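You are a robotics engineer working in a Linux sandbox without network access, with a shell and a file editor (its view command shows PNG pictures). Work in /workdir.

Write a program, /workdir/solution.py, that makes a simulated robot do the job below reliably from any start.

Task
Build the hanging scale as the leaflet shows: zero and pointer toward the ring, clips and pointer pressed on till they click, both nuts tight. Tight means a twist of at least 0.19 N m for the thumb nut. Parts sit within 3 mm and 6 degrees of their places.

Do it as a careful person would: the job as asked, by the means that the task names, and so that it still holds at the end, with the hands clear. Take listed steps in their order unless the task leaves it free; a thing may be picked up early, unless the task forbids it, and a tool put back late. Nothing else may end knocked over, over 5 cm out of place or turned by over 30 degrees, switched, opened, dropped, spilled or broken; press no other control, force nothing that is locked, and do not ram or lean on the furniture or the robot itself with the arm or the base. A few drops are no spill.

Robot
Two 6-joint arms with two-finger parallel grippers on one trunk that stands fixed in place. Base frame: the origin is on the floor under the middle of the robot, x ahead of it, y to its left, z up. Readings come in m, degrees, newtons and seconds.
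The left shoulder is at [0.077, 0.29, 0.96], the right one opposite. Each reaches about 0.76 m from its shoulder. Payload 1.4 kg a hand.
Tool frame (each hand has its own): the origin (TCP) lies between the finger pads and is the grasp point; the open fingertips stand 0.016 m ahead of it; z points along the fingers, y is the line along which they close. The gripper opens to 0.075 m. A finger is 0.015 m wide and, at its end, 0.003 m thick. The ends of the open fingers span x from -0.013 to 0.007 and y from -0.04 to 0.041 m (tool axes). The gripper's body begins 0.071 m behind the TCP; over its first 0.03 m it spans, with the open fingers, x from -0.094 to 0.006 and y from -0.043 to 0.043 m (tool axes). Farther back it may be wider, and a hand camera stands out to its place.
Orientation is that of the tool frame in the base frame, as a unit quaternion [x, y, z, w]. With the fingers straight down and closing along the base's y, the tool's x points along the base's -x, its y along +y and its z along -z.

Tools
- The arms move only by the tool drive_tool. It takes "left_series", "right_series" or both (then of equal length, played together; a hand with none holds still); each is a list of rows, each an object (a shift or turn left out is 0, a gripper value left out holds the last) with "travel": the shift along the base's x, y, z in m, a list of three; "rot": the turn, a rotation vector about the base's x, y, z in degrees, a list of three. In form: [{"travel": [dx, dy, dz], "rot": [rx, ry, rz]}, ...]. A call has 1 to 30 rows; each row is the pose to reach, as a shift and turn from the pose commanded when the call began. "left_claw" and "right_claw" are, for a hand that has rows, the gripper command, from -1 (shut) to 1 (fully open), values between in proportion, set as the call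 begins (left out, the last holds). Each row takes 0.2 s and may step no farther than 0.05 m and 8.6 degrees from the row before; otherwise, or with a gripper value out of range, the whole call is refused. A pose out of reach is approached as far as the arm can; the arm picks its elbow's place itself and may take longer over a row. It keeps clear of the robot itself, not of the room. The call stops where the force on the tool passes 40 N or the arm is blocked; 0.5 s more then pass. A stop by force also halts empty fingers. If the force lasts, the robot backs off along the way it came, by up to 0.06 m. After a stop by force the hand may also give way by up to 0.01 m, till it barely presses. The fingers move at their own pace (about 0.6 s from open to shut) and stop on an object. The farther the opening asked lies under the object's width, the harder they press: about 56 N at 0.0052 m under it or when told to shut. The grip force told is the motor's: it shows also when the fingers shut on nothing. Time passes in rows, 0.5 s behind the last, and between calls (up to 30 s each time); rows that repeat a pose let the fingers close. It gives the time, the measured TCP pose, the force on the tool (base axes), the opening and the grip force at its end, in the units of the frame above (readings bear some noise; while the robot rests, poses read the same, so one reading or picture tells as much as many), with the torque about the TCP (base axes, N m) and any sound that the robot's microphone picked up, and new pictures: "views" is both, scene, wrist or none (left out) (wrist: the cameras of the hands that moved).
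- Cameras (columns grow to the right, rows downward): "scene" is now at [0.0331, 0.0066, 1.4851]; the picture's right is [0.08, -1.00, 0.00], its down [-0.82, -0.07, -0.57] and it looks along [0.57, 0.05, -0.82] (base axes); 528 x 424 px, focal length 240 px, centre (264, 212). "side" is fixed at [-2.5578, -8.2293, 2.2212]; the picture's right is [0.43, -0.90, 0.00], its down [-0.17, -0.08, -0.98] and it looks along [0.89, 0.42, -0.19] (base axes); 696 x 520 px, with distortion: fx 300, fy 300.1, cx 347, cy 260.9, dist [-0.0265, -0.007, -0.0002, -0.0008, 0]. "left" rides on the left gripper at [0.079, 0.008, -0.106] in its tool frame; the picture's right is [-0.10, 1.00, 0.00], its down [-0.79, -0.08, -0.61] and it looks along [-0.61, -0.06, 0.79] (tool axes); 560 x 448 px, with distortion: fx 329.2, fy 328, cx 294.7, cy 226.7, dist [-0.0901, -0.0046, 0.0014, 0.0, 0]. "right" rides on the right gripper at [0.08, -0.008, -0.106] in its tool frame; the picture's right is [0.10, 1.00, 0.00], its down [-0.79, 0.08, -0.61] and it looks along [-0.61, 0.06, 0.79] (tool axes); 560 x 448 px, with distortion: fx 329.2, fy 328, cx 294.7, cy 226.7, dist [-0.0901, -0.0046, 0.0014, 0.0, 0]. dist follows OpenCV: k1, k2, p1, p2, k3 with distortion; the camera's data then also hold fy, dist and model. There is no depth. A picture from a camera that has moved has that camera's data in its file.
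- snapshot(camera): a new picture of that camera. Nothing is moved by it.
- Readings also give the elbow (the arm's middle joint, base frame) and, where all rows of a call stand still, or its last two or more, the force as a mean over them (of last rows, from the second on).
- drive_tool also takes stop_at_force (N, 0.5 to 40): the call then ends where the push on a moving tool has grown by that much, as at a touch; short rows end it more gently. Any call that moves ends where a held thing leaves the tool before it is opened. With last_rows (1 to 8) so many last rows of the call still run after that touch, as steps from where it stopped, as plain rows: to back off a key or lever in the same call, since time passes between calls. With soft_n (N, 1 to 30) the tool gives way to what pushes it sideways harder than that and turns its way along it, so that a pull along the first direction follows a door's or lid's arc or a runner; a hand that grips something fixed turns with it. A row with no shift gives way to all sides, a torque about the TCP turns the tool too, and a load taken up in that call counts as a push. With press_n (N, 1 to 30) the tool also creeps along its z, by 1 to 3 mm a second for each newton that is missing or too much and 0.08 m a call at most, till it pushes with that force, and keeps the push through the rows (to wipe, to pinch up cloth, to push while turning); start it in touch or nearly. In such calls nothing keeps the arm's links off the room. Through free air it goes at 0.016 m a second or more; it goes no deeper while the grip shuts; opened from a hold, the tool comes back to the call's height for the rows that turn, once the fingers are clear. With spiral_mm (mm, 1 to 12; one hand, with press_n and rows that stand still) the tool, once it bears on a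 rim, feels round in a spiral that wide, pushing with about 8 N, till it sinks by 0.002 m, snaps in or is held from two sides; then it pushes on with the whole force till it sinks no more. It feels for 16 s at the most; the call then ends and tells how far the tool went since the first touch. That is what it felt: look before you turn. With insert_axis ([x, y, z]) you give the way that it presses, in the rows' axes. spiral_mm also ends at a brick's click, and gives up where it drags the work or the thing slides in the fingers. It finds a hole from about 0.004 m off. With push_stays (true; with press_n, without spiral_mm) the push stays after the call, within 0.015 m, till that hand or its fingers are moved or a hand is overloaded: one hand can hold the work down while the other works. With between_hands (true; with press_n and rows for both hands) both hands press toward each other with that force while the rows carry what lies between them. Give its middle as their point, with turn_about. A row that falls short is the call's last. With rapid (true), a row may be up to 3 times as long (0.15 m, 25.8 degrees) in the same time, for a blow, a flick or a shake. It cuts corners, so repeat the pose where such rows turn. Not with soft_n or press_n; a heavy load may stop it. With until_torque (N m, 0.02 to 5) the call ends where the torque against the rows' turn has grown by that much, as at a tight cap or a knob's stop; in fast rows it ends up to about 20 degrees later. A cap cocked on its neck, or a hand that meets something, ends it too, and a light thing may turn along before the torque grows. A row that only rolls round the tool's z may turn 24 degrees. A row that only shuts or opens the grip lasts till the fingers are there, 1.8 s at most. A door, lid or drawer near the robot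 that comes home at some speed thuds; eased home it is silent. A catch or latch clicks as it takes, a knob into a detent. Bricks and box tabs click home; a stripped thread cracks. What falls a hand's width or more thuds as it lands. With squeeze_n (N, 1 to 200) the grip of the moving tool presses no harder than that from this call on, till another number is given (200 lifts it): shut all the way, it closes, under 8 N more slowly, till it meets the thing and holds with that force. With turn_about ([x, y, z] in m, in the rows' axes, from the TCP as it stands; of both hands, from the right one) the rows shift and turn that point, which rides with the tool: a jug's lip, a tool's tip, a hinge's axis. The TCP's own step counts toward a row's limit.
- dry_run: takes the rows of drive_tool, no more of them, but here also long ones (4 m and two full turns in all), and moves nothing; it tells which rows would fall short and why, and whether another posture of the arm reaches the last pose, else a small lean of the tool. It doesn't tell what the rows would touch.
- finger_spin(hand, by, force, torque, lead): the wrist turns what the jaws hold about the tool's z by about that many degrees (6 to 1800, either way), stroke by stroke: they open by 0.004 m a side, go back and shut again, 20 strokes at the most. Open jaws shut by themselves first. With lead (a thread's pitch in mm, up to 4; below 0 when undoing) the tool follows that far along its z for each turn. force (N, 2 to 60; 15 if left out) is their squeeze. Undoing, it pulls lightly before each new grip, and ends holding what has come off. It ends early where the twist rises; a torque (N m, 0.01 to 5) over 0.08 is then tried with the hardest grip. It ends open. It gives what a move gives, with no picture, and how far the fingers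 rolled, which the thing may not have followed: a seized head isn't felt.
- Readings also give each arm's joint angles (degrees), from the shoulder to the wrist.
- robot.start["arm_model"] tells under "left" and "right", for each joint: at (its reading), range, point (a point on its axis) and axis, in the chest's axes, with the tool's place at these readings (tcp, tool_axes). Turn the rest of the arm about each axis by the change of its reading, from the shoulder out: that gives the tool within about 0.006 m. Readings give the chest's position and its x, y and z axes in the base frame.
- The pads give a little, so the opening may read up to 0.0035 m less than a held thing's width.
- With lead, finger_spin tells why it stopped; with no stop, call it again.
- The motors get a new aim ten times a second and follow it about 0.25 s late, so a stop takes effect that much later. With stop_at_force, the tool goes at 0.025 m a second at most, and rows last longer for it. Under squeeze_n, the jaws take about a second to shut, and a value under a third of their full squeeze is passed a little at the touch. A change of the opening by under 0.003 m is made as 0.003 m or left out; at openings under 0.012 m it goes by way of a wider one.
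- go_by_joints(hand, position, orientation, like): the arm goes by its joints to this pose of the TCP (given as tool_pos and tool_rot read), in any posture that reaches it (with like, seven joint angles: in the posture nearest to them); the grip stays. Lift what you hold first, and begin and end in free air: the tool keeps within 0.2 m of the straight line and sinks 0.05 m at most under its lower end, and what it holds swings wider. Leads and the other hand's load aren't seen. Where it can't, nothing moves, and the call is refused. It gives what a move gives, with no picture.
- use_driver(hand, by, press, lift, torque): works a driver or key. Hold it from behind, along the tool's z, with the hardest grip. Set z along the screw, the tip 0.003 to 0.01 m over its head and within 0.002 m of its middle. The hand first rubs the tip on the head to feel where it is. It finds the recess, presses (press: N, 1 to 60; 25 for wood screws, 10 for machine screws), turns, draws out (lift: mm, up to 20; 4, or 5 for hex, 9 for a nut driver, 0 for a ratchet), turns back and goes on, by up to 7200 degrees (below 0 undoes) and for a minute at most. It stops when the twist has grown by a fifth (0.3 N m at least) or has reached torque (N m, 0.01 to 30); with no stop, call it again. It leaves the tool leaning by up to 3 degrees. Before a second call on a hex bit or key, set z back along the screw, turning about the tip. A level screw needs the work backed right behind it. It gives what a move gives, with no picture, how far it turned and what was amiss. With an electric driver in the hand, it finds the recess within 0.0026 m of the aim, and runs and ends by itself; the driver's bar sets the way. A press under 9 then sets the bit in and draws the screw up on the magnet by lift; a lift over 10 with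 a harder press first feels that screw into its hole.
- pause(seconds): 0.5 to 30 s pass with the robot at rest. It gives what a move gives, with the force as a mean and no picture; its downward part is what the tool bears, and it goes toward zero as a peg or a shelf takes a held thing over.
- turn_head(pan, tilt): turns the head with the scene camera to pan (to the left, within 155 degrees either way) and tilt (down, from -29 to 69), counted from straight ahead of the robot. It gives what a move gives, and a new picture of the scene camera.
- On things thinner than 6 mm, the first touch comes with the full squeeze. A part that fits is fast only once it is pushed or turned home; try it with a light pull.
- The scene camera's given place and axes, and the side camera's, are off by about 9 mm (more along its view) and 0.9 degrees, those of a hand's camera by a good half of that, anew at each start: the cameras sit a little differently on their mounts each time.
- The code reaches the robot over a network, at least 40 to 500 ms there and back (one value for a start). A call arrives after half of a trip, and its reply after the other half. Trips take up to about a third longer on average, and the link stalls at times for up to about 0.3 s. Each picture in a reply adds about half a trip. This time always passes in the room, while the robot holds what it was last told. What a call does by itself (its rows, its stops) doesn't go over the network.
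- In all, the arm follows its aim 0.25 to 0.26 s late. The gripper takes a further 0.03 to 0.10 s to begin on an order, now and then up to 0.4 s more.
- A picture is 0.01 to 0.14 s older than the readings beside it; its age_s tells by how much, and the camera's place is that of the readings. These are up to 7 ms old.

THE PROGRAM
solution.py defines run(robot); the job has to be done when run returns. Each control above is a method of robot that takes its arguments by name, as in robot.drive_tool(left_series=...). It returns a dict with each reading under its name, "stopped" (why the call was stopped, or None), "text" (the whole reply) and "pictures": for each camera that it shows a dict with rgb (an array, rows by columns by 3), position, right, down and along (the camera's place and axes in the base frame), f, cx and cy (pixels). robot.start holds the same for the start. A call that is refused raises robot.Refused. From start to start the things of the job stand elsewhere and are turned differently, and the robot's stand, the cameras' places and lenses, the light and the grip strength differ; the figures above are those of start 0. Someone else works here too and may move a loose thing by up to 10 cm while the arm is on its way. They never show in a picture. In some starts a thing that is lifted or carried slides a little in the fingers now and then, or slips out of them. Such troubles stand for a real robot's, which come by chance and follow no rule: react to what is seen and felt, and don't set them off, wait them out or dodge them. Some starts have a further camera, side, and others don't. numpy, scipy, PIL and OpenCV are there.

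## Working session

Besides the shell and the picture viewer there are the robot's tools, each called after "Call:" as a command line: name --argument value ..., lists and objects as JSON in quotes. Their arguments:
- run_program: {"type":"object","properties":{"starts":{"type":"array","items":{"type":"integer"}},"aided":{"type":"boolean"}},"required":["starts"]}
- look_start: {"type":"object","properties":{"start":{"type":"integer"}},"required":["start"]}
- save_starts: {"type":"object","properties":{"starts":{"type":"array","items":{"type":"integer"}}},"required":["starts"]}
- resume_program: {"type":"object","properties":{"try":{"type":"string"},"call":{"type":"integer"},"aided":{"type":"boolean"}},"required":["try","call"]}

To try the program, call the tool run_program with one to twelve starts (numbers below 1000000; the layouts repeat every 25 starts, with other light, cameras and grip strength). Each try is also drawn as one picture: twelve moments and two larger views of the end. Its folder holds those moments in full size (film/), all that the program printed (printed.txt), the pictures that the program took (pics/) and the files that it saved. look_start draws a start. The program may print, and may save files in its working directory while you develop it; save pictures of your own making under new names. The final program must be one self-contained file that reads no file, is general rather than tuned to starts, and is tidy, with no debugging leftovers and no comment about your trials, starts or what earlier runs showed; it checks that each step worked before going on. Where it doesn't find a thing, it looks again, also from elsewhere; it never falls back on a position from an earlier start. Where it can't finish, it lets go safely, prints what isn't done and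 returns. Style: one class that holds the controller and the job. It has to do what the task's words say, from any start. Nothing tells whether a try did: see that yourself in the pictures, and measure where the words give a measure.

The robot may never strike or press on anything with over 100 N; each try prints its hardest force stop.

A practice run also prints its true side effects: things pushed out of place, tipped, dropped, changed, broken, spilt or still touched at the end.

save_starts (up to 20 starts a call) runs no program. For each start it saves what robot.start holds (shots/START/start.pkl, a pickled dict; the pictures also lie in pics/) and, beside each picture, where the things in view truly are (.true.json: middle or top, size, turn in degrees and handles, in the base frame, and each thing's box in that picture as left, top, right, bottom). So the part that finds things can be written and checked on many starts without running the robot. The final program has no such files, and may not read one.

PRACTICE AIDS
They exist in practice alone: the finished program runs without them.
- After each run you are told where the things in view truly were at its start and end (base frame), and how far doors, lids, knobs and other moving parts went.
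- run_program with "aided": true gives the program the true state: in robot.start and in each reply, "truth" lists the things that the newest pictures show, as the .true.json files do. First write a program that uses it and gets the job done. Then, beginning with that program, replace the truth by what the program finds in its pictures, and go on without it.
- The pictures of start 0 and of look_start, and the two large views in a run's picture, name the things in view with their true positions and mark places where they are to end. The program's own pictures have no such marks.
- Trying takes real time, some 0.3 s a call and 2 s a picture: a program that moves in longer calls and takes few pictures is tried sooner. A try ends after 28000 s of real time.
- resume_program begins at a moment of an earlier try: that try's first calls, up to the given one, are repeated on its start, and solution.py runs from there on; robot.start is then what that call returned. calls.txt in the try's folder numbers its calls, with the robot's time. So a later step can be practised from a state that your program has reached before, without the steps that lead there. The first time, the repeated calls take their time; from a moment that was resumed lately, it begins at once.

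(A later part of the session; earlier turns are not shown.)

```bash
cd /workdir && cat src/p8.py src/end.py
```

```text
    # ------------------------------------------------------------ fitting the parts

    def fitted(self, kind, index):
        """The part that sits in a seat; None if there is none."""
        return next((t for t in self.all(kind) if t['seat'] is not None and length(gap(t['seat'], SEATS[kind][index])[:2]) < 0.02), None)

    def check_case(self, view, spin=2, felt=False, stud=None):
        """Corrects the case's pose by a view, but not its height once that was felt; most closely at a stud, if given."""
        rise, lean = (0.05, 0.05) if felt else (2, 0.5)
        found = self.see(view, self.case, (3, rise, lean, spin), 8)
        if found['share'] < 0.55:
            found = max(found, self.see(view, self.case, (6, 1.5 * rise, 2 * lean, 2 * spin), 25), key=lambda found: found['share'])
        if found['share'] < 0.35:
            return False
        close = stud is not None and self.see(view, self.case, (1.5, 0.05, 0.02, 0.02), 0, found['T'], stud[:3, 3])
        self.case['T'] = (close if close and close['share'] > 0.45 else found)['T']
        return True

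    def offset(self, thing, seat, aside=False):
        """How a held part lies off its seat, by a picture that shows both. Unless it is aside, the cover hides the case's ears."""
        view = self.look(thing['hand'])
        if not self.check_hold(thing, view):
            raise Mishap(f"the {thing['kind']} has slipped")
        spin = 0.02 if thing['kind'] == 'cover' and not aside else 2
        if not self.check_case(view, spin, thing['felt'], seat if thing['kind'] == 'nut' else None):
            raise Mishap('the case has moved')
        x = gap(self.case['T'] @ seat, self.pose(thing))
        if length(x[3:]) > ASKEW:
            raise Mishap(f"the {thing['kind']} is held the wrong way")
        return x

    def aim(self, thing, seat, height, close):
        """Brings a held part to a height over its seat."""
        hand, size = thing['hand'], np.abs(POINTS[thing['kind']][:, :2]).max()
        for _ in range(5):
            x = np.r_[height * UP, 0, 0, 0] - self.offset(thing, seat)
            straight = length(x[3:5]) < 1.2 * DEG and abs(x[5]) * size < 1.5 * close
            if straight and length(x[:2]) < close and abs(x[2]) < 2 * MM:
                break
            goal = frame(x[:3]) @ self.tool(hand) if straight else raised(self.case['T'] @ seat, height) @ inv(thing['hold'])
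            self.settle(hand, goal, 0.7 * close, 3)

    def gauge(self, thing, seat):
        """Touches the cover's rim with a held nut, to learn just how high the nut is."""
        rim = rim_by(seat)
        self.travel(thing['hand'], raised(self.case['T'] @ rim, 0.02) @ inv(thing['hold']))
        self.aim(thing, rim, 0.014, 1.5 * MM)
        self.press(thing['hand'], 3, 0.02)
        thing['felt'] = True
        self.reckon(thing, self.pose(thing)[2, 3] - self.offset(thing, rim)[2])
        self.lift(thing['hand'], 0.008)

    def insert(self, thing, seat):
        """Lowers a held part onto its seat. Where it bears on a pin's top instead, it is aimed anew or felt into place."""
        hand, kind = thing['hand'], thing['kind']
        gates = np.array(GATES[kind]) * MM - seat[2, 3]
        top, gate = max(gates[0] + 0.012, 0.072 - seat[2, 3]), gates[0]
        self.travel(hand, raised(self.case['T'] @ seat, top) @ inv(thing['hold']))
        self.aim(thing, seat, top, 1.5 * MM)
        for attempt, nudge in enumerate(NUDGES):
            self.settle(hand, raised(self.case['T'] @ seat, gate + 4 * MM) @ inv(thing['hold']), MM, 2)
            self.aim(thing, seat @ nudge, gate + 4 * MM, 0.6 * MM)
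            self.press(hand, 4, gate + 4 * MM)
            x = self.offset(thing, seat)
            if attempt % 2 and kind != 'nut' and x[2] > min(0.5 * gates[-1], 6 * MM) and length(x[:2]) < 4 * MM:
                self.press(hand, 7, 0, spiral_mm=3)
                x = self.offset(thing, seat)
            if length(x[:2]) > 4 * MM:
                gate = gates[0]
            elif x[2] < 0.5 * gates[-1]:
                return
            else:
                gate, thing['felt'] = gates[np.abs(gates - x[2]).argmin()], True
                self.reckon(thing, self.pose(thing)[2, 3] + np.clip(gate - x[2], -3 * MM, 3 * MM) * (kind != 'nut'))
            self.lift(hand, gate + 4 * MM - x[2])
        raise Mishap(f'the {kind} does not go on')

    def cap(self, cover, seat):
        """Sets the cover on: first the ear that is held, with the other one high; then that one is swept over its stud."""
        hand, side = cover['hand'], np.sign(inv(cover['hold'])[0, 3])
        ears = frame(np.outer((side, -side), (0.106, 0, 0)))

        def hinged(height, pitch, yaw=0):
            held = raised(self.case['T'] @ seat, height) @ ears[0] @ nudge @ turn('z', yaw) @ turn('y', side * pitch) @ ears[1]
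            return held @ inv(cover['hold'])

        def misses(aside=False):
            self.offset(cover, seat, aside)
            return gap(self.case['T'] @ seat @ ears, self.pose(cover) @ ears)[:, :3]

        for attempt, nudge in enumerate(NUDGES[2:]):
            self.travel(hand, frame(self.case['T'][:3, 1] * 0.035 * (-1) ** attempt) @ hinged(0.034, 4))
            misses(True)
            for height in (0.032, 0.025, 0.024):
                self.settle(hand, hinged(height, 4), 0.6 * MM, 3)
                if height > 0.024:
                    misses()
            self.press(hand, 4, 0.012)
            near = misses()[0]
            if near[2] < 0.012 and length(near[:2]) < 4 * MM:
                nudge = frame(near * (1, 1, 0) @ (self.case['T'] @ seat)[:3, :3])
                self.settle(hand, hinged(0.007, 4), MM, 2)
                u = np.linspace(0, 1, 48)
                self.drive(hand, [hinged(0.007, pitch, yaw) for pitch, yaw in zip(4 - 4.5 * u, 2 * np.sin(6 * np.pi * u))])
                self.ease(hand, self.lower(hand, hinged(0, -0.5), 2 * MM), 2 * MM)
                near, far = misses()
                if near[2] < 5 * MM and far[2] < 9 * MM and length(far[:2]) < 8 * MM:
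                    return
            self.lift(hand, 0.032 - near[2])
        raise Mishap('the cover does not go on')

    def snap(self, thing):
        """Presses a part home till it is heard to click."""
        for force in (10, 18, 26, 26):
            if 'snap' in self.heard or 'click' in self.heard:
                break
            self.bear(thing['hand'], [self.tool(thing['hand'])] * 4, thing['hold'][:3, 3], -force * UP)
        if 'snap' not in self.heard and 'click' not in self.heard:
            raise Mishap(f"the {thing['kind']} does not click")

    def touch_rim(self, hand, tool):
        """Touches the cover's rim with shut fingers, in this pose in the case, to learn just how high it is for this arm."""
        self.travel(hand, raised(self.case['T'] @ tool, 0.035), SHUT)
        if not self.check_case(self.look(hand)):
            raise Mishap('the case has moved')
        self.settle(hand, raised(self.case['T'] @ tool, 0.01), MM, 2)
        self.press(hand, 3, 0.015)
        self.case['T'] = raised(self.case['T'], np.clip(gap(self.case['T'] @ tool, self.tool(hand))[2] + MM / 2, -7 * MM, 7 * MM))

    def tighten(self, index):
        """Runs a nut down its stud stroke by stroke till it is snug, then slowly turns it tight."""
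        nut, seat, snug, tight = self.fitted('nut', index), SEATS['nut'][index], False, False
        cost = self.spinning(index, self.case['T'][None])[0]
        if np.isinf(cost.min()):
            raise RuntimeError('a nut is out of reach')
        k, span, first = np.unravel_index(cost.argmin(), cost.shape)
        hand, poses = HANDS[k], seat @ np.roll(SPINS, -first, 0)[:STROKES[span] + 1]
        self.make_way(hand)
        self.touch_rim(hand, rim_by(seat) @ frame(-GRIP * UP) @ inv(seat) @ poses[0])
        self.travel(hand, raised(self.case['T'] @ poses[0], 0.03), WIDE)
        for stroke in range(120):
            if (snug or stroke % 2 == 0) and not self.check_case(self.look(hand), 2, True, seat):
                break
            if not stroke:
                self.settle(hand, raised(self.case['T'] @ poses[0], 0.018), MM, 2)
            self.settle(hand, self.case['T'] @ poses[0], MM, 2)
            self.grip(hand, 0)
            if self.opening(hand) < 0.02:
                break
            path = seat @ turn('z', -np.arange(1.5, 16, 1.5)) @ inv(seat) @ poses[0] if snug else poses[1:]
            resisted = not self.drive(hand, self.case['T'] @ path, until_torque=TIGHT if snug else SNUG)
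            turned = -gap(self.case['T'] @ poses[0], self.tool(hand))[5]
            nut['seat'] = raised(seat, max(nut['seat'][2, 3] - seat[2, 3] - PITCH * turned / (2 * np.pi), -THREAD))
            if snug and (resisted or self.now[hand + '_wrist_torque'][2] > TIGHT):
                tight = True
                break
            back = self.case['T'] @ poses[max(round(turned / (7.5 * DEG)), 0)::-1]
            back[:, :3, 3] += np.outer(np.linspace(1, 0, len(back)), gap(back[0], self.tool(hand))[:3] * (1, 1, 0)) + 6 * MM * UP
            self.drive(hand, [self.tool(hand), self.tool(hand), back[0], *back], WIDE)
            snug = resisted
        seat = raised(seat, -THREAD) if tight else nut['seat']
        nut.update(hand=hand, hold=inv(self.tool(hand)) @ self.pose(nut), seat=None)
        self.release(nut, seat, tight)
        if not tight:
            raise Mishap('a nut is not tight')

    def seat_of(self, kind, index):
        """Where a part is to go in the case. A spring goes by the pins of the two bars as they truly lie."""
        seat = SEATS[kind][index]
        if kind == 'spring':
            a, b = [carry(self.all(bar)[0]['seat'], (seat[0, 3], 0, 0)) for bar in ('hook bar', 'hanger')]
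            seat = frame((*(a + b)[:2] / 2, seat[2, 3])) @ turn('z', np.degrees(np.arctan2(a[0] - b[0], b[1] - a[1])))
        return seat

    def release(self, thing, seat, fast=False):
        """Lets a part go and looks, from several sides if need be, whether it sits in its place. Gives its heading's error.

        A part that was felt or heard to be fast counts as in place in any case."""
        hand, kind = thing['hand'], thing['kind']
        self.let_go(thing)
        thing['T'] = self.case['T'] @ seat
        for again in range(4):
            view = self.glance(middle(kind, thing['T']), close_range(kind)) if again else self.look(hand)
            if view and self.check_case(view, stud=seat if kind == 'nut' else None):
                found = self.see(view, thing, (1.5, 0.3, 0.05, 2 if kind != 'cover' else 0.3), 6, self.case['T'] @ seat)
                x = gap(self.case['T'] @ seat, found['T'])
                if found['share'] > 0.5 and length(x[:2]) < 2.4 * MM and (found['headed'] or kind != 'dial'):
                    thing['seat'], self.views = inv(self.case['T']) @ found['T'] if kind in PLAYING else seat, []
                    return x[5] / DEG
            elif again:
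                self.seek_case()
                thing['T'] = self.case['T'] @ seat
        if fast:
            thing['seat'], self.views = seat, []
            return 0
        self.seek(thing)
        raise Mishap(f'the {kind} is not in its place')

    def straighten(self, thing, hand, grasp, seat):
        """Takes hold of a part on its pin again and turns it true."""
        kind = thing['kind']
        G, width = self.grasps[kind]['tool'][grasp], self.grasps[kind]['width'][grasp]
        self.make_way(hand)
        self.travel(hand, raised(self.pose(thing) @ G, 0.03), width + 8 * MM)
        for height in (0.016, 0.012):
            self.check_case(self.look(hand))
            self.settle(hand, raised(self.pose(thing) @ G, height), 0.7 * MM, 3)
        self.lower(hand, self.pose(thing) @ G, 0)
        self.grip(hand, 0)
        thing.update(hand=hand, hold=inv(self.tool(hand)) @ self.pose(thing), seat=None, share=0.8)
        for _ in range(2):
            error, axis = self.offset(thing, seat)[5] / DEG, frame(self.pose(thing)[:3, 3])
            self.settle(hand, axis @ turn('z', -error) @ inv(axis) @ self.tool(hand), 0.6 * MM, 2)

    def fit_part(self, kind, index):
        if np.isinf(self.seating(kind, index, self.case['T'][None]).min()):
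            self.move_case([(kind, index)])
        final = self.seating(kind, index, self.case['T'][None])[0]
        thing = min((t for t in self.loose() if t['kind'] == kind), key=lambda t: self.route(t, final.min(0))[0])
        self.fetch(thing, final.min(0))
        hand, grasp, self.heard = thing['hand'], thing['grasp'], ''
        seat = alike(kind, self.seat_of(kind, index))[final[:, HANDS.index(hand), grasp].argmin()]
        if kind == 'nut':
            self.gauge(thing, seat)
        (self.cap if kind == 'cover' else self.insert)(thing, seat)
        if kind in CLICKING:
            self.snap(thing)
        error = self.release(thing, seat, kind in CLICKING)
        for _ in range(3):
            if abs(error) > SKEW.get(kind, 180):
                self.straighten(thing, hand, grasp, seat)
                error = self.release(thing, seat, kind in CLICKING)
        if kind in SKEW and abs(error) > 5:
            raise RuntimeError(f'the {kind} does not sit straight')

    # ------------------------------------------------------------ the job

    def do_step(self, kind, index):
        self.draw_back()
        if not self.fitted(kind, index):
            self.fit_part(kind, index)
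        if kind == 'nut':
            self.tighten(index)

    def empty_hands(self):
        """Puts down what the hands hold. What has fallen out of them is looked for."""
        for thing in [t for t in self.things if t['hand']]:
            hand, kind = thing['hand'], thing['kind']
            stuck = not self.slide_to(hand, raised(self.tool(hand), 0.03), 0.004, stop_at_force=25)
            if stuck or self.opening(hand) < 0.7 * MM:
                self.let_go(thing)
                thing['T'] = raised(thing['T'], self.ground([thing])[cells(thing['T'][:2, 3])] - thing['T'][2, 3])
                self.seek(thing)
            elif kind == 'case':
                self.put(thing, self.site)
            else:
                k, grasp = HANDS.index(hand), thing['grasp']
                goals, costs = min(self.stopovers(kind, self.terrain()), key=lambda stop: stop[1][:, k, grasp].min())
                self.put(thing, goals[costs[:, k, grasp].argmin()])
                self.shun(thing, grasp)

    def persist(self, step, *arguments):
        """Does a step; after a mishap, gets things back in order and tries again."""
        for attempt in range(6):
            try:
                if attempt:
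                    self.empty_hands()
                    self.seek_case()
                return step(*arguments)
            except Mishap as mishap:
                print(f'Trying again: {mishap}.')
        raise RuntimeError('a step failed again and again')

    def build(self):
        left = list(ORDER)
        try:
            self.survey()
            self.persist(self.move_case, ORDER)
            while left:
                self.persist(self.do_step, *left[0])
                left.pop(0)
            print('The scale is built.')
        except (RuntimeError, Mishap, self.robot.Refused) as trouble:
            print(f'Stopped, as {trouble}. Not fitted:', ', '.join(kind for kind, _ in left))
        for step in (self.empty_hands, lambda: self.park('left'), lambda: self.park('right')):
            try:
                step()
            except (RuntimeError, Mishap, self.robot.Refused) as trouble:
                print(f'While clearing the hands, {trouble}.')


def run(robot):
    ScaleBuilder(robot).build()
```

```bash
cd /workdir && cat src/dbg.py; cat lg.py; cat why.py; cat tr.py; cat ov.py
```

```text
import pickle, time, traceback, os
np.set_printoptions(precision=1, suppress=True, linewidth=220)
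LOG = open('log.txt', 'w')
def log(*a): print(*a, file=LOG, flush=True)
NAMES={'scale case':'case','ring hanger':'hanger','hook bar':'hook bar','coil spring':'spring','brass pinion':'pinion','bearing bridge':'bridge','push clip':'clip','thumb nut':'nut','scale pointer':'pointer','scale dial':'dial','glazed cover':'cover'}
MID={'case':(0,0,33),'hanger':(0,40.5,8),'hook bar':(0,-11.5,8.5),'spring':(0,0,6.5),'pinion':(0,0,30),'bridge':(0,0,3),'clip':(0,0,6),'nut':(0,0,16.5),'pointer':(0,21,6),'dial':(0,0,5.5),'cover':(0,0,15)}
def true_pose(t): return frame(t['centre'])@turn('z',t['yaw'])@frame(-np.array(MID[NAMES[t['name']]])*MM)
def mmdeg(x): return x*np.r_[[1e3]*3,[1/DEG]*3]
def brief(T): return '%s h%.1f t%.1f'%(T[:3,3]*1e3,heading(T),np.degrees(np.arccos(np.clip(T[2,2],-1,1))))
class Counter:
    def __init__(c,robot,n): c.robot,c.n,c.start,c.last,c.Refused=robot,n,robot.start,None,robot.Refused
    def __getattr__(c,name):
        def f(**k):
            c.n+=1; c.last=getattr(c.robot,name)(**k); return c.last
        return f
class Dev(ScaleBuilder):
    tag=''; verbose=False; keep=True
    def __init__(s,robot,resume=None):
        s.shots=[]; s.t0=time.process_time()
        if resume:
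            d=min((pickle.load(open(r,'rb')) for r in resume),key=lambda d:sum(length(np.subtract(d['state']['now'][h+'_tool_pos'],robot.start[h+'_tool_pos'])) for h in HANDS)); s.__dict__.update(d['state']); s.robot=Counter(robot,d['n'])
            if 'v2' not in d['state']:
                s.bench+=.0011; s.case['T']=raised(s.case['T'],.0011)
                for t in s.things:
                    if t['seat'] is not None: t['seat']=raised(t['seat'],-.0011)
            s.v2=1; s.heard=''; s.kept=[]
            for t in s.things: t.setdefault('drawn',[]); t.setdefault('felt',False)
            s.grasps,s.seats,s.views={kind: make_grasps(kind) for kind in PINCHES},{},[]
        else: super().__init__(Counter(robot,0)); s.v2=1
    def checkpoint(s,name):
        if not s.keep: return
        st={k:v for k,v in s.__dict__.items() if k not in('robot','grasps','seats','views','shots','t0','verbose','keep','route','fetch')}
        st['now']={k:v for k,v in s.now.items() if k!='pictures'}; st['counts']={k:v.astype(np.float32) for k,v in st['counts'].items()}
        pickle.dump(dict(state=st,n=s.robot.n),open('ck_%d.pkl'%s.robot.n,'wb')); log('CHECKPOINT',name,s.robot.n,'t=%.0f'%s.now['clock'])
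    def look(s,hand):
        v=super().look(hand); v['n']=s.robot.n; tr=s.robot.last.get('truth')
        s.shots.append(dict(n=v['n'],hand=hand,opening=hand and s.opening(hand),truth=tr,tag=s.tag,camera=s.camera(v),mount=hand and s.mount[hand],reading=v.get('reading'),
                            poses=[(t['kind'],s.pose(t),t['hand'],t['seat'] is not None) for t in s.things],fits=[]))
        return v
    def see(s,view,thing,*a,**k):
        f=super().see(view,thing,*a,**k)
        if 'T' in thing:
            log('  see #%d'%view['n'],(view['hand'] or 'h')[0],thing['kind'],round(f['share'],2),f['count'],mmdeg(gap(s.pose(thing),f['T'])))
            if s.shots and s.shots[-1]['n']==view['n']: s.shots[-1]['fits'].append((thing['kind'],f['T'],f['share']))
        return f
    def call(s,name,**k):
        r=super().call(name,**k)
        if r['stopped']: log('  STOP',s.robot.n,name,r['stopped'])
        if s.verbose or name!='drive_tool' or any(x in k for x in('press_n','stop_at_force','until_torque')):
            h=k.get('hand') or ('left' if 'left_series' in k else 'right')
            log('  call',s.robot.n,name,{a:b for a,b in k.items() if 'series' not in a and a!='insert_axis'},h[0],s.tool(h)[:3,3]*1e3,'F',np.array(r[h+'_ft_force']),'w %.1f'%(1e3*s.opening(h)),r[h+'_finger_force'],s.extra(r))
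        elif s.extra(r): log('  note',s.robot.n,s.extra(r))
        return r
    def extra(s,r):
        keys=('stops so far','mean force','joints allow','clock','_tool_','_ft_force','_wrist_torque','_grip_width','_finger_force','_joint angles','_elbow','chest ','head pan')
        return ' | '.join(l for l in r['text'].split('\n') if l.strip() and not any(k in l.split(':')[0] for k in keys))[:400]
    def rel(s,kind,seat=None):
        tr=[t for t in (s.shots[-1]['truth'] or []) if t['name'] in NAMES]
        c=[true_pose(t) for t in tr if NAMES[t['name']]=='case']; p=[true_pose(t) for t in tr if NAMES[t['name']]==kind]
        if not c or not p: return 'n/a'
        seat=SEATS[kind][0] if seat is None else seat
        x=min((mmdeg(gap(seat,inv(c[0])@T)) for T in p),key=lambda x:length(x[:3]))
        if kind in TWO_WAYS: x[5]=(x[5]+90)%180-90
        x[5]*=kind not in ROUND; return np.r_[x[[0,1,2,5]],min([t for t in tr if NAMES[t['name']]==kind],key=lambda t:length((inv(c[0])@true_pose(t))[:3,3]-seat[:3,3]))['tilt']]
    def add(s,kind,T):
        if T is not None: log('add',kind,brief(T@frame(MIDDLE[kind])),'#%d'%s.robot.n)
        return super().add(kind,T)
    def face_case(s,v): r=super().face_case(v); log('votes',r)
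    def save(s): pickle.dump(s.shots,open('shots.pkl','wb'))
    def mem(s): import resource; return resource.getrusage(0).ru_maxrss//1024
say=print
def print(*a,**k): log(*a) if 'file' not in k else say(*a,**k)
def run(robot):
    s=Dev(robot,RESUME)
    try: experiment(s)
    except Exception as e: log(traceback.format_exc()); say('ERR',repr(e)[:200])
    say(len(s.shots),'views, clock',round(s.now['clock']),'calls',s.robot.n,'cpu',round(time.process_time()-s.t0),'MB',s.mem()); s.save()
def traced(name,show):
    def f(s,*a,**k):
        log('>',name,*show(s,*a,**k),'[call %d]'%s.robot.n); s.tag=name; t=time.process_time()
        r=getattr(ScaleBuilder,name)(s,*a,**k)
        if name=='route': log('<route %.1f'%r[0],r[1],r[2],'tilt %.0f'%slant(r[3]@s.grasps[a[0]['kind']]['tool'][r[2]],UP),'from',brief(r[3]),'to',None if r[4] is None else brief(r[4]),'cpu %.1f'%(time.process_time()-t))
        elif name=='work_spot': log('<spot',brief(r))
        elif name=='lower': log('<left %.1f'%(r*1e3),'Fz',s.now[a[0]+'_ft_force'][2])
        elif name=='grip': log('<w %.1f'%(1e3*s.opening(a[0])))
        elif name in('take','fit_part','insert'): log('<',name,r)
        return r
    setattr(Dev,name,f)
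for n in('seek','take','put','draw_near','route'): traced(n,lambda s,t,*a,**k:(t['kind'],))
for n in('work_spot','move_case','empty_hands','seek_case','draw_back'): traced(n,lambda s,*a,**k:())
def quiet(name,show):
    def f(s,*a,**k):
        r=getattr(ScaleBuilder,name)(s,*a,**k); log('  '+name,show(s,r,*a)); return r
    setattr(Dev,name,f)
quiet('lower',lambda s,r,h,*a:'left %.1f Fz %.1f'%(r*1e3,s.now[h+'_ft_force'][2]))
quiet('grip',lambda s,r,h,*a:'w %.1f'%(1e3*s.opening(h)))
for n in('fit_part','tighten'): traced(n,lambda s,*a,**k:a)
for n in('insert','straighten','gauge','cap'): traced(n,lambda s,t,*a,**k:(t['kind'],))
quiet('offset',lambda s,r,t,seat,*a:'#%d %s true %s'%(s.robot.n,mmdeg(r*1)@np.kron(np.eye(2),s.case['T'][:3,:3]),s.rel(t['kind'],seat)))
def _settle(s,hand,goal,*a,**k):
    n=s.robot.n; ScaleBuilder.settle(s,hand,goal,*a,**k)
    if s.tag=='insert' and s.loud: log('  settle',s.robot.n-n,mmdeg(gap(goal,s.tool(hand)))[:3]@s.case['T'][:3,:3])
Dev.settle=_settle; Dev.loud=False

def _release(s,thing,seat,*a):
    try: r=ScaleBuilder.release(s,thing,seat,*a)
    finally: log('RELEASE',thing['kind'],'#%d'%s.robot.n,'est',None if thing['seat'] is None else mmdeg(gap(seat,thing['seat']))[[0,1,5]],'true',s.rel(thing['kind'],seat))
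    return r
Dev.release=_release
def _persist(s,step,*a):
    try: ScaleBuilder.persist(s,step,*a)
    except Exception: log(traceback.format_exc()); raise
    s.checkpoint('%s %s'%(s.tag,a if len(a)!=1 else ''))
Dev.persist=_persist
def _survey(s): ScaleBuilder.survey(s); s.checkpoint('survey')
Dev.survey=_survey

def _bear(s,hand,path,point,force):
    ScaleBuilder.bear(s,hand,path,point,force); log('  bear',s.robot.n,force,'moved',mmdeg(gap(path[-1],s.tool(hand))),'F',np.array(s.now[hand+'_ft_force']),s.heard[-20:])
Dev.bear=_bear
def final(s):
    v=s.glance(middle('case',s.case['T']),0.33); s.park('left'); s.park('right')
    if v: log('FINAL',' | '.join('%s %s'%(k,s.rel(k,SEATS[k][i])) for k,i in ORDER))
# lg.py RUN [from-regex [to-regex]] [-v]: compact log. Without -v: no 'see' lines. With -v: best 'see' per shot and kind
import sys,glob,re
v='-v' in sys.argv; a=[x for x in sys.argv[1:] if x[0]!='-']
for d in sorted(glob.glob(f'/workdir/runs/{a[0]}*')):
    L=open(d+'/log.txt').read().split('\n'); print('==',d.split('/')[-1])
    if len(a)>1:
        i=[n for n,l in enumerate(L) if re.search(a[1],l)]; L=L[i[0]:] if i else []
    if len(a)>2:
        i=[n for n,l in enumerate(L) if n and re.search(a[2],l)]; L=L[:i[0]+1] if i else L
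    out=[]
    for l in L:
        if l.startswith('> route') or l.startswith('< fit_part') or l.startswith('    ') or l.startswith('  File') and 'in f' in l[-5:]: continue
        l=re.sub(r' +',' ',l).replace('[ ','[').replace('. ',' ').replace('.]',']')
        m=re.match(r' see (#\d+) \w (.*?) ([01]\.\d+) ',l)
        if m:
            if not v: continue
            p=re.match(r' see (#\d+) \w (.*?) ([01]\.\d+) ',out[-1]) if out else None
            if p and p.groups()[:2]==m.groups()[:2]:
                if float(m[3])>float(p[3]): out[-1]=l+'*'
                continue
        if out and l.startswith('<route') and l[:30] in [o[:30] for o in out[-2:]]: continue
        if l.startswith(' offset') and '-a' not in sys.argv and out and out[-1].startswith(' offset') and not (len(out)>1 and out[-2].startswith(' call')): out.pop()
        out.append(l)
    t=''
    for l in out: t+=(';' if l.startswith(' ') and not v or l.startswith('< ') else '\n')+l[:260]
    print(t.replace('drive_tool ','').replace('{\'press_n\': ','{'))
import sys,glob,re
for d in sorted(glob.glob(f'/workdir/runs/{sys.argv[1]}*')):
    L=open(d+'/log.txt').read().split('\n'); print('==',d[-12:]); step=n=''
    for l in L:
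        m=re.search(r'\[call (\d+)\]',l)
        if m: n=m[1]
        if l.startswith('> fit_part') or l.startswith('> move_case') or l.startswith('> tighten'): step=l.split('[')[0][2:].replace('fit_part ','')
        if l.startswith(('Trying','Stopped','While','The scale')) or 'STOP' in l and 'torque grew' not in l: print('  ',step,n,l.strip()[:110])
        if l.startswith('FINAL'):
            print('  ',' '.join(re.sub(r'\s+',' ',p) for p in l.split('|') if any(k in p for k in('dial','pointer','nut')) and 'n/a' not in p)[:170])
# tr.py RUN name-regex [from [to]] : truth changes over the shots
import pickle,glob,sys,re
d=glob.glob(f'/workdir/runs/{sys.argv[1]}*')[0]; S=pickle.load(open(d+'/shots.pkl','rb')); seen=set()
a,b=(list(map(int,sys.argv[3:]))+[0,99999][len(sys.argv[3:]):])[:2]
for s in S:
    for t in s['truth'] or []:
        k=(t['name'],tuple(round(x*333) for x in t['centre']),t['tilt']//3,round(t['yaw']/4))
        if re.search(sys.argv[2],t['name']) and k not in seen and a<=s['n']<=b: seen.add(k); print(s['n'],t['name'].split()[-1],[round(x*1e3) for x in t['centre']],t['yaw'],t['tilt'],end=' | ')
print(); print([s['n'] for s in S if a<=s['n']<=b][:60])
# ov.py RUN cols size n[:kind[:half]] ...  -> v/a.png : pictures of a run with the fitted (yellow) and other (magenta..) outlines
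import sys
exec(open('/workdir/off.py').read())
def shot(run,n):
    d=glob.glob(f'/workdir/runs/{run}*')[0]; S=pickle.load(open(d+'/shots.pkl','rb')); m=[x for x in S if x['n']==n][0]
    fs=sorted(glob.glob(d+'/pics/*.png')); fs=[f for f in fs if not os.path.basename(f).startswith('000')]
    fs.sort(key=lambda f:int(os.path.basename(f).split('_')[0])); cand=[f for f in fs if int(os.path.basename(f).split('_')[0])==n]
    fs=[f for f in fs]; f=fs[len(fs)-len(S)+[x['n'] for x in S].index(n)] if len(fs)>=len(S) else fs[[x['n'] for x in S].index(n)]
    j=json.load(open(f[:-4]+'.json')); j['rgb']=cv2.imread(f)[...,::-1]; v=make_view(j); v.update(m); v['fingers']=finger_solids(m['hand'],m['opening']); return v
if __name__=='__main__':
    run,cols,size=sys.argv[1],int(sys.argv[2]),int(sys.argv[3]); ims=[]
    for a in sys.argv[4:]:
        a=a.split(':'); v=shot(run,int(a[0])); s=blank(); s.mount={v['hand']:v['mount']}
        best={}
        for k,T,sh in v['fits']:
            if sh>=best.get(k,(0,0))[1]-1e-9: best[k]=(T,sh)
        items=[(k,T) for k,(T,sh) in best.items()]
        if len(a)>1 and a[1]: items=[i for i in items if i[0]==a[1]]+[i for i in items if i[0]!=a[1]] if a[1]!='-' else []
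        if 'case' in best and items:
            C=[T for k,T,h,se in v['poses'] if k=='case'][0]; items+=[(k,best['case'][0]@inv(C)@T) for k,T,h,se in v['poses'] if se]
        if len(a)>2: im=draw(s,v,items,size=size,centre=(float(a[3]),float(a[4])) if len(a)>3 else project(v,carry(inv(v['mount']),TIP)),half=int(a[2]),gamma=1.6)
        else: im=draw(s,v,items,size=size,centre=(280,224),half=280,gamma=1.6)
        cv2.putText(im,a[0],(4,14),0,.5,(0,255,255)); ims.append(im)
    sheet(ims,cols)
```

```bash
cd /workdir && python lg.py 047_start107 "fit_part pinion" "STOP 568" -a | cut -c1-1800 | head -70
```

```text
== 047_start107

> fit_part pinion 0 [call 339]
<route 0.0 left 24 tilt 0 from [519.7 196.6 755.3] h-179.9 t0.0 to None cpu 0.0
> take pinion [call 339]; lower left 0.7 Fz 1.7; grip w 10.7;< take True
> insert pinion [call 351]; offset #354 [8.1 0.5 72.1 6.3 -11.7 0.7] true [3.8 -3.4 64 0 0 ]; offset #357 [-5.1 -2.4 69.1 -2.8 5.1 -0.2] true [1.4 0.4 61 0 13 ]; offset #360 [0 -0.3 69.2 0 0.2 -0.1] true [4.1 1.1 62 0 7 ]; offset #363 [1.2 -0.7 27.3 -0.6 -0.3 -0.2] true [6.3 1 20 0 7 ]; offset #367 [-1.6 0 20.1 -0.9 0.2 -0.1] true [3.2 1.6 13 0 7 ]; offset #371 [-1.5 -0 21.5 -0.6 0.1 -0 ] true [3.2 1.6 14 0 7 ]; offset #375 [1.2 1.1 26.9 -0.4 -0.1 -0.1] true [5.6 3.7 20 0 7 ]; offset #379 [0.9 1.2 26.9 -0.4 0.5 -0.3] true [6 2.3 19 0 7 ]; call 383 {4} l [437.6 54.8 812.5] F [-2.6 0.9 6.3] w 10.7 54.1 ; offset #384 [-2 -0.3 19.1 -0.3 0 0.3] true [2.7 0.7 12 0 6 ]; offset #388 [-2.5 0.1 23.2 0.3 0 -0.3] true [2.7 0.7 13 0 6 ]; offset #392 [-1.6 -0.6 24.5 0.2 0.6 0.1] true [2.7 0.7 16 0 7 ]; offset #396 [-1.3 -0.3 23.7 0.1 0.9 0.1] true [3.2 1.6 15 0 7 ]; offset #399 [-0.9 -0.1 24.3 0.1 1.1 0.1] true [3.2 1.6 15 0 7 ]; offset #403 [-0.8 -0 22.4 0.4 1.1 0.1] true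 [4.1 1.1 13 0 8 ]; call 406 {4} l [429 47.9 813.7] F [2.3 0.2 6.5] w 10.7 54.2 ; offset #407 [-0.9 0 20.8 0.4 1.1 -0.1] true [4.1 1.1 13 0 8 ]; call 408 {7, 'spiral_mm': 3} l [429.4 47.7 808.3] F [2.6 2.1 8.9] w 10.7 54.3 the left tool went since the first touch: [0.0004, 0.0003, -0.0046]; offset #409 [-3.2 -0.9 16.2 -1.2 3.9 0.1] true [1.9 1.2 9 0 4 ]; offset #414 [-4.4 -1.4 23 0.1 -0.4 -0.4] true [-0.9 0.5 10 0 1 ]; offset #418 [-3.1 -1.5 26.1 -0 0.1 -0.2] true [0.5 0.9 14 0 0 ]; offset #422 [-0.2 0.4 23.4 2.8 -4.7 0 ] true [0 0 11 0 1]; offset #426 [-1.7 -0.9 23 0.1 -0.4 -0.2] true [3.2 1.6 11 0 6 ]; offset #430 [-1.5 0.1 24.1 -0 -0.3 -0.1] true [2.7 0.7 12 0 6 ]; call 434 {4} l [418.5 35.3 812.2] F [2 -1.3 6.7] w 10.4 53.9 ; offset #435 [-1.7 0 22.5 0 0.4 -0.2] true [1.9 1.2 12 0 7 ]; offset #438 [0 -1.1 21.4 -
Trying again: the pinion does not go on.
> empty_hands [call 560]; call 561 {'stop_at_force': 25} l [360.6 -11.1 829.4] F [-2.2 -1.9 -9.4] w 10.7 54.5 
> put pinion [call 561]; STOP 568 stopped in row 4 (left hand): the force on the tool passed its limit at 46 N (the readings are from after the stop); the commanded pose is now the measured one
```

```bash
cd /workdir && cat src/p2.py
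```

```text
# ---------------------------------------------------------------- the parts (mm; z up from their foot, y to the ring)

def crossbar():
    return [box(-41, 41, -5, 5, 0, 6, 'steel'), box(-9, 9, -9, 9, 0, 6.5, 'steel'), hole(0, 0, 6.5, 3.2),
            tube(-34, 0, 6, 15.5, 2, 'steel'), tube(34, 0, 6, 15.5, 2, 'steel')]


def both_sides(make):
    return make(-1) + make(1)


SHAPES = {
    'case': [tube(0, 0, 0, 4.1, 85.3, 'blue'), tube(0, 0, 4.1, 23.2, 2.1, 'steel'),
             tube(0, 0, 4.1, 45.8, 85.3, 'blue', 81.7, (-84.5, 85.4)), tube(0, 0, 4.1, 45.8, 85.3, 'blue', 81.7, (94.6, 264.5)),
             tube(0, 52, 4.1, 16.2, 2.5, 'steel'), tube(0, -48, 4.1, 16.2, 2.5, 'steel')] + both_sides(lambda k: [
                 box(k * 84, k * 118, -12.3, 12.3, 39.6, 45.2, 'blue'), tube(k * 106, 0, 45.2, 64.4, 2.9, 'steel'),
                 tube(k * 58, 0, 4.1, 22, 5.7, 'steel'), tube(k * 58, 0, 22, 34.4, 2.9, 'steel'),
                 tube(k * 53.9, 53.9, 4.1, 41.8, 3.3, 'blue'), tube(k * 53.9, -53.9, 4.1, 41.8, 3.3, 'blue')]),
    'hook bar': crossbar() + [box(-4, 4, -52, 0, 0, 6, 'steel'), box(9.8, 16, 0, 69, 0, 6, 'steel'), box(8, 9.9, 9, 69, 0, 6, 'steel', False),
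                              tube(0, -74, 1.2, 4.4, 17.4, 'steel', 11.7, (-135, 90))],
    'hanger': crossbar() + [box(-4, 4, 0, 51, 0, 6, 'steel'), tube(0, 68.1, 1, 6, 18.8, 'steel', 12)],
    'spring': [tube(0, 6.5, -33.7, 33.7, 6.55, 'black', lying=True)] + both_sides(
        lambda k: [tube(0, k * 50, 6.3, 6.5, 6.1, 'black', 4)]),
    'pinion': [tube(0, 0, 0, 10, 7.5, 'brass'), tube(0, 0, 10, 52.8, 5.7, 'brass'), tube(0, 0, 52.8, 60, 2.8, 'brass')],
    'bridge': [box(-68, 68, -10, 10, 0, 5.5, 'zinc'), hole(0, 0, 5.5, 6.26), hole(-58, 0, 5.5, 3.1), hole(58, 0, 5.5, 3.1)],
    'clip': [tube(0, 0, 1, 10, 7.8, 'black'), tube(0, 0, 10, 11.8, 6.5, 'black'), tube(0, 0, 0, 1, 7.2, 'black'), hole(0, 0, 0, 3)],
    'dial': [tube(0, 0, 0, 2, 80.5, 'paper'), tube(0, 0, 1.98, 2.02, 78, 'red', 75.3), tube(0, 0, 2, 10.4, 13.5, 'black', 6.8),
             prism([(0, 61.5), (6.2, 76), (-6.2, 76)], 1.98, 2.02, 'red')],
    'pointer': [tube(0, 0, 0, 11.3, 7.8, 'red'), prism([(-3.6, 6), (3.6, 6), (0.8, 67), (-0.8, 67)], 0, 1.7, 'red'),
                prism([(-3.7, -6), (3.7, -6), (6.1, -24.9), (-6.1, -24.9)], 0, 1.7, 'red')],
    'cover': [tube(0, 0, 0, 26.4, 86.3, 'blue', 78), tube(0, 0, 26.4, 30, 83.3, 'blue', 76.8), tube(0, 0, 27.4, 27.5, 76.8, 'glass')]
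    + both_sides(lambda k: [box(k * 84, k * 119, -12.2, 12.2, 0, 9.6, 'blue'), hole(k * 106, 0, 9.6, 3.35)]),
    'nut': [tube(0, 0, 0, 21, 5.7, 'brass'), tube(0, 0, 21, 33, 12.7, 'brass'), hole(0, 0, 0, 3.3)],
    'cradle': [box(-129, 129, -80, 80, 0, 18, 'wood')] + both_sides(lambda k: [
        tube(k * x, j * y, 18, z, 6, 'wood') for j in (-1, 1) for x, y, z in ((65, 65, 41), (101, 19, 62))]),
    'board': [box(-130, 130, -55, 55, 0, 8, 'wood'), box(-4, 4, 8, 48, 8, 17, 'wood'), box(-89, -81, 8, 48, 8, 17, 'wood'),
              tube(50, -27, 8, 18, 2, 'steel'), tube(105, -27, 8, 18, 2, 'steel')],
}
SITE = [tube(0, 0, 0, 50, 105, 'blue'), box(-135, 135, -25, 25, 0, 70, 'blue'), box(-25, 25, -150, 150, 0, 20, 'blue')]
POINTS = {kind: corners(solids) for kind, solids in SHAPES.items()}
MIDDLE = {kind: (p.min(0) + p.max(0)) / 2 for kind, p in POINTS.items()}
KIT = {'board': 1, 'pinion': 1, 'cover': 1, 'dial': 1, 'hook bar': 1, 'hanger': 1, 'bridge': 1, 'spring': 2, 'pointer': 1,
       'nut': 2, 'clip': 2}
CRADLE, RIM = 18 * MM, 76 * MM  # the heights of the cradle, and of the cover's rim in the case
ROUND = ('pinion', 'clip', 'nut')
CLICKING = ('clip', 'pointer')
BULKY = ('board', 'dial', 'cover')  # these seldom show whole in a close view
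PLAYING = ('hook bar', 'hanger', 'spring', 'dial', 'pointer')  # these have play in their seats
TWO_WAYS = ('spring', 'bridge', 'cover')

# Where each part sits in the case.
SEATS = {kind: [frame(np.array(p) * MM) for p in places] for kind, places in {
    'hook bar': [(0, -48, 4)], 'hanger': [(0, 52, 4)], 'spring': [(-34, 2, 6), (34, 2, 6)],
    'pinion': [(0, 0, 4)], 'bridge': [(0, 0, 22)], 'clip': [(-58, 0, 28), (58, 0, 28)], 'dial': [(0, 0, 42)],
    'pointer': [(0, 0, 58)], 'cover': [(0, 0, 46)], 'nut': [(-106, 0, 61.3), (106, 0, 61.3)]}.items()}
# The heights in the case at which a part's foot meets what it goes over.
GATES = {'hook bar': [17.5], 'hanger': [17.5], 'spring': [15], 'pinion': [24], 'bridge': [57, 35.5], 'clip': [35.5],
         'dial': [57], 'pointer': [64], 'nut': [66]}
ORDER = [(kind, i) for kind, seats in SEATS.items() for i in range(len(seats))]

# Where each part can be pinched: x, y, z, heading of the closing line, width, reach of the tips past that point, cost.
BAR = [(x, 0, 3.5, 90, 10, 2.5, abs(x) / 20) for x in (-25, -21, -17, 17, 21, 25)]
PINCHES = {
    'case': [(83.5 * np.cos(a * DEG), 83.5 * np.sin(a * DEG), 37, a, 3.7, 12, 0)
             for q in range(0, 360, 90) for a in (q + 22, q + 29, q + 62, q + 72)],
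    'hook bar': BAR + [(12.4, y, 3.5, 0, 7.5, 2.5, np.hypot(y, 12) / 20) for y in (18, 26, 40, 58)]
    + [(0, -y, 3.5, 0, 8, 2.5, y / 20) for y in (18, 23, 45)],
    'hanger': BAR + [(0, y, 3.5, 0, 8, 2.5, y / 20) for y in (18, 42)],
    'spring': [(0, y, 6.5, 0, 13, 4.5, abs(y) / 20) for y in (-22, 0, 22)],
    'pinion': [(0, 0, 42, 0, 11.4, 9, 0), (0, 0, 40, 0, 11.4, 4, 1)],
    'bridge': [(x, 0, 3.2, 90, 20, 2.2, abs(x) / 25) for x in (-50, -20, 0, 20, 50)],
    'clip': [(0, 0, 5.6, 0, 15.2, 4, 0), (0, 0, 6.7, 0, 15.2, 2.5, 0.5), (0, 0, 4.5, 0, 15.2, 2.5, 0.7)],
    'dial': [(0, 0, 6.8, a, 26, 3.3, 1.5 * (abs(a - 90) > 45)) for a in np.arange(22.5, 180, 45)],
    'pointer': [(0, 0, 6.8, a, 15.6, 3.6, abs(a) / 90) for a in range(-90, 90, 15)],
    'cover': [(x, 0, 5, 90, 24.4, 4, 3 * (abs(x) > 105)) for x in (-108, -102, 102, 108)],
    'nut': [(0, 0, 27, 0, 25.4, 6, 0), (0, 0, 27, 0, 25.4, 3, 3)],
}
# Where else a fingertip can press on a part to draw it nearer.
HANDLES = {kind: [(r * np.cos(a), r * np.sin(a), 0) for a in np.radians(np.arange(0, 360, 20))] for kind, r in (('dial', 62), ('cover', 64))}


def middle(kind, T):
    return carry(T, MIDDLE[kind])


def rim_by(seat):
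    """The place on the cover's rim that is next to a nut's seat."""
    return frame((-0.026 * np.sign(seat[0, 3]), 0, RIM - seat[2, 3])) @ seat


def close_range(kind):
    """The distance from which a part shows well."""
    return 0.19 + 0.45 * np.ptp(POINTS[kind], axis=0).max()


def flesh(solids):
    """Points that fill solids, some 7 mm apart."""
    p = np.vstack([(b + u * (b[:, None] - b)).reshape(-1, 3) for s in solids for b in s['blocks']
                   for u in np.linspace(0, 0.5, 2 + int(np.ptp(b, axis=0).max() / 0.016))])
    return p[np.unique(np.rint(p / 0.007), axis=0, return_index=True)[1]]


FLESH = {kind: flesh(SHAPES[kind]) for kind in PINCHES}


def footprint(kind, T):
    """Points that cover a part as seen from above."""
    p = carry(T, FLESH[kind])[:, :2]
    return p[np.unique(np.rint(p / 0.007), axis=0, return_index=True)[1]]


def trailed(kind, T, handle, step):
    """The pose of a part after a point of it is drawn along the bench by a short step."""
    p = carry(T, FLESH[kind]) - handle
    angle = -np.cross(p.mean(0), step)[2] / (p[:, :2] ** 2).sum(1).mean()
    return frame(handle + step) @ turn('z', np.degrees(angle)) @ frame(-handle) @ T


def alike(kind, T):
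    """The poses of a part that can't be told from T. A round part on its side has its x axis level."""
    if kind in TWO_WAYS:
        return T @ turn('z', [0, 180])
    if kind not in ROUND:
        return T[None]
    if abs(T[2, 2]) > 0.94:
        return T @ turn('z', np.arange(0, 360, 15))
    return T @ turn('z', np.degrees(np.arctan2(-T[2, 0], T[2, 1])) + np.array([0, 180]))


def rests(kind, step):
    """The ways a part can lie on a level top, with its middle over the origin; headings go by so many degrees."""
    turns = turn('z', np.arange(0, 180 if kind in TWO_WAYS + ('case', 'board') else 360, step))
    poses = np.array([*turn('x', [0] if kind == 'pinion' else [0, 180]), *turns @ turn('x', 90)]) if kind in ROUND else turns
    poses = poses @ frame(-MIDDLE[kind])
    poses[:, 2, 3] -= (poses[:, 2, :3] @ POINTS[kind].T).min(1) + poses[:, 2, 3]
    return poses


# ---------------------------------------------------------------- finding parts by their colour and outline

HUES = {'bench': (0, 0), 'blue': (-0.19, 0.59), 'grey': (0.33, 0.22), 'wood': (0.68, -0.15), 'brass': (0.72, -0.9), 'red': (1.4, 0.1)}
GREYS = {'black': (-9, 0.1), 'steel': (-9, 0.9), 'zinc': (0.1, 9), 'paper': (0.2, 9)}  # brightness beside the bench's
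DULL = ('black', 'steel', 'zinc', 'wood')


def coloured(view, material):
    """The pixels of a view that may be of a material. Colours are judged against the green of the bench."""
    if 'hue' not in view:
        L = np.log(cv2.GaussianBlur(view['rgb'].astype(np.float32), (0, 0), 0.8) + 6)
        green = L[(L[..., 1] - L[..., 0] > 0.17) & (L[..., 1] - L[..., 2] > 0.03)]
        L -= np.median(green, 0) if len(green) > 2000 else np.median(L) + np.array([0.1, 0.45, 0.25])
        chroma, light = L[..., ::2] - L[..., 1:2], L.mean(2)
        apart = np.array([length(chroma - np.float32(h)) for h in HUES.values()])
        apart[0] = 2 * apart[0] + (light < -0.9)
        view.update(hue=np.uint8(apart.argmin(0)), light=np.int8(30 * light.clip(-4, 4)))
    low, high = 30 * np.array(GREYS.get(material, (-9, 9)))
    return (view['hue'] == list(HUES).index('grey' if material in GREYS else material)) & (view['light'] > low) & (view['light'] < high)


def stencil(view, kind, T):
    """A part's outline, to score a picture by: positive on its main colour, negative just around. Also its corner's pixel."""
    blocks = [(b, 1 + (s['material'] != SHAPES[kind][0]['material'])) for s in SHAPES[kind] for b in s['blocks']]
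    uv = project(view, carry(T, POINTS[kind])).clip(-200, 800)
    corner = uv.min(0).astype(int) - 8
    mask, outlines = np.zeros((uv.max(0) - corner).astype(int)[::-1] + 9, np.uint8), np.int32(np.rint((uv - corner) * 8))
    for (block, value), end in zip(blocks, np.cumsum([len(b) for b, _ in blocks])):
        cv2.fillConvexPoly(mask, cv2.convexHull(outlines[end - len(block):end]), value, shift=3)
    main, around = mask == 1, (cv2.dilate(mask, disc(6)) > 0) & (cv2.dilate(mask, disc(1)) == 0)
    return np.float32(main / max(main.sum(), 1) - around / around.sum()) / 2, corner


def match(view, signs, kind, T, reach):
    """How well a part's outline matches the signs (+1: its colour, -1: another) within reach px; and the pixel of its middle."""
    weights, corner = stencil(view, kind, T)
    size = np.array(weights.shape[::-1]) + 2 * reach
    window = cv2.warpAffine(signs, np.c_[np.eye(2), reach - corner], tuple(size), flags=cv2.INTER_NEAREST)
    _, score, _, at = cv2.minMaxLoc(cv2.matchTemplate(window, weights, cv2.TM_CCORR))
    if kind in BULKY:
        score /= max(np.abs(weights * window[at[1]:, at[0]:][:len(weights), :weights.shape[1]]).sum(), 0.7)
    return score, project(view, carry(T, MIDDLE[kind])) + at - reach


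def find_zero(view, T):
    """A dial's pose with its y axis on the red zero mark; None if that doesn't show."""
    a = np.radians(np.arange(360))
    p = carry(T, np.stack([np.c_[-r * np.sin(a), r * np.cos(a), 0 * a + 0.002] for r in (0.067, 0.069, 0.071)]))
    rgb = np.log(sample(view['rgb'], project(view, p)) + 6.0)
    red = np.where(inside(view, p), 2 * rgb[..., 0] - rgb[..., 1] - rgb[..., 2], 0).min(0)
    red = sum(np.roll(red, k) for k in range(-2, 3)) / 5
    return T @ turn('z', red.argmax()) if red.max() > max(np.percentile(red, 90), 0) + 0.5 else None


def find_ears(view, T):
    """A cover's pose with its x axis on the ears; None if neither shows."""
    points = np.array([(k * x, j * y, 8) for k in (1, -1) for j in (1, -1) for x in (94, 100, 112, 116) for y in (7, 10, 16, 19)]) * MM
    poses = T @ turn('z', np.arange(-90, 90, 0.5))
    p = np.array([carry(pose, points) for pose in poses])
    blue = sample(np.float32(coloured(view, 'blue')), project(view, p)) - 0.5
    score = (blue * inside(view, p)) @ np.sign(0.013 - np.abs(points[:, 1]))
    return poses[cv2.GaussianBlur(score, (0, 0), 3).argmax()] if score.max() > 7 else None


def find_mouth(view, T):
    """A clip's pose, turned over if the end that shows has a hole and should not, or the other way round."""
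    facing, a = T[:3, 2] @ unit(T[:3, 3]), np.radians(np.arange(0, 360, 20))
    rings = np.stack([np.c_[r * np.cos(a), r * np.sin(a), 0 * a + 11.8 * (facing < 0)] for r in (1.2, 5.2)]) * MM
    inner, outer = np.median(sample(view['rgb'], project(view, carry(T, rings))).mean(2), 1) + 3
    agrees = inner < 0.8 * outer if facing > 0 else inner > 0.65 * outer
    return T if agrees or abs(facing) < 0.4 else T @ frame(2 * MIDDLE['clip']) @ turn('x', 180)


HEADINGS = {'dial': find_zero, 'cover': find_ears, 'clip': find_mouth}
```

```bash
cd /workdir && python lg.py 047_start107 "fit_part pinion" "offset #360" -a -v | cut -c1-200; python tr.py 047_start107 pinion 330 360; grep -n "see #35[0-7]" runs/047_start107/log.txt | cut -c1-150
```

```text
== 047_start107

> fit_part pinion 0 [call 339]
<route 0.0 left 24 tilt 0 from [519.7 196.6 755.3] h-179.9 t0.0 to None cpu 0.0
> take pinion [call 339]
 see #342 l pinion 0.6 75 [0.9 -1.8 -0 -0.1 -0.1 0 ]
 see #344 l pinion 0.52 71 [-0.4 -1.5 -0 0.1 0.1 0 ]
 lower left 0.7 Fz 1.7
 grip w 10.7
 see #351 l pinion 0.61 83 [-0.5 -0.2 -0.1 0 -0 -0 ];< take True
> insert pinion [call 351]
 see #354 l pinion 0.46 59 [-0.3 1.3 0.3 0 0 -1 ]*
 see #354 l case 0.65 1099 [1.7 -2.4 -1.8 -0.5 0.1 -0.4]
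 offset #354 [8.1 0.5 72.1 6.3 -11.7 0.7] true [3.8 -3.4 64 0 0 ]
 see #357 l pinion 0.47 65 [1.6 3.2 -0 0 -0 0.1]*
 see #357 l case 0.65 1049 [0.1 1.7 0.1 0.2 0.1 0.1]
 offset #357 [-5.1 -2.4 69.1 -2.8 5.1 -0.2] true [1.4 0.4 61 0 13 ]
 see #360 l pinion 0.45 66 [-0.4 0.6 0.6 0 -0 -0 ]*
 see #360 l case 0.64 1065 [0.2 -0.4 0.1 -0.1 0.1 0.1]
 offset #360 [0 -0.3 69.2 0 0.2 -0.1] true [4.1 1.1 62 0 7 ]
330 pinion [520, 195, 778] -90.0 0 | 351 pinion [518, 195, 808] -90.0 0 | 354 pinion [434, 58, 838] 60.0 0 | 357 pinion [438, 56, 835] 59.0 13 | 360 pinion [436, 54, 836] 60.0 7 | 
[330, 332, 334, 336, 339, 342, 344, 351, 354, 357, 360]
366:  see #351 l pinion 0.61 83 [-0.5 -0.2 -0.1  0.  -0.  -0. ]
367:  see #351 l pinion 0.61 75 [-0.7 -0.5  0.2 -0.  -0.  -0. ]
370:  see #354 l pinion 0.41 50 [ 0.1 -0.1  0.   0.  -0.   0. ]
371:  see #354 l pinion 0.46 59 [-0.3  1.3  0.3  0.   0.  -1. ]
372:  see #354 l case 0.65 1099 [ 1.7 -2.4 -1.8 -0.5  0.1 -0.4]
374:  see #357 l pinion 0.33 42 [-0.1  0.1 -0.  -0.  -0.  -0. ]
375:  see #357 l pinion 0.47 65 [ 1.6  3.2 -0.   0.  -0.   0.1]
376:  see #357 l case 0.65 1049 [0.1 1.7 0.1 0.2 0.1 0.1]
```

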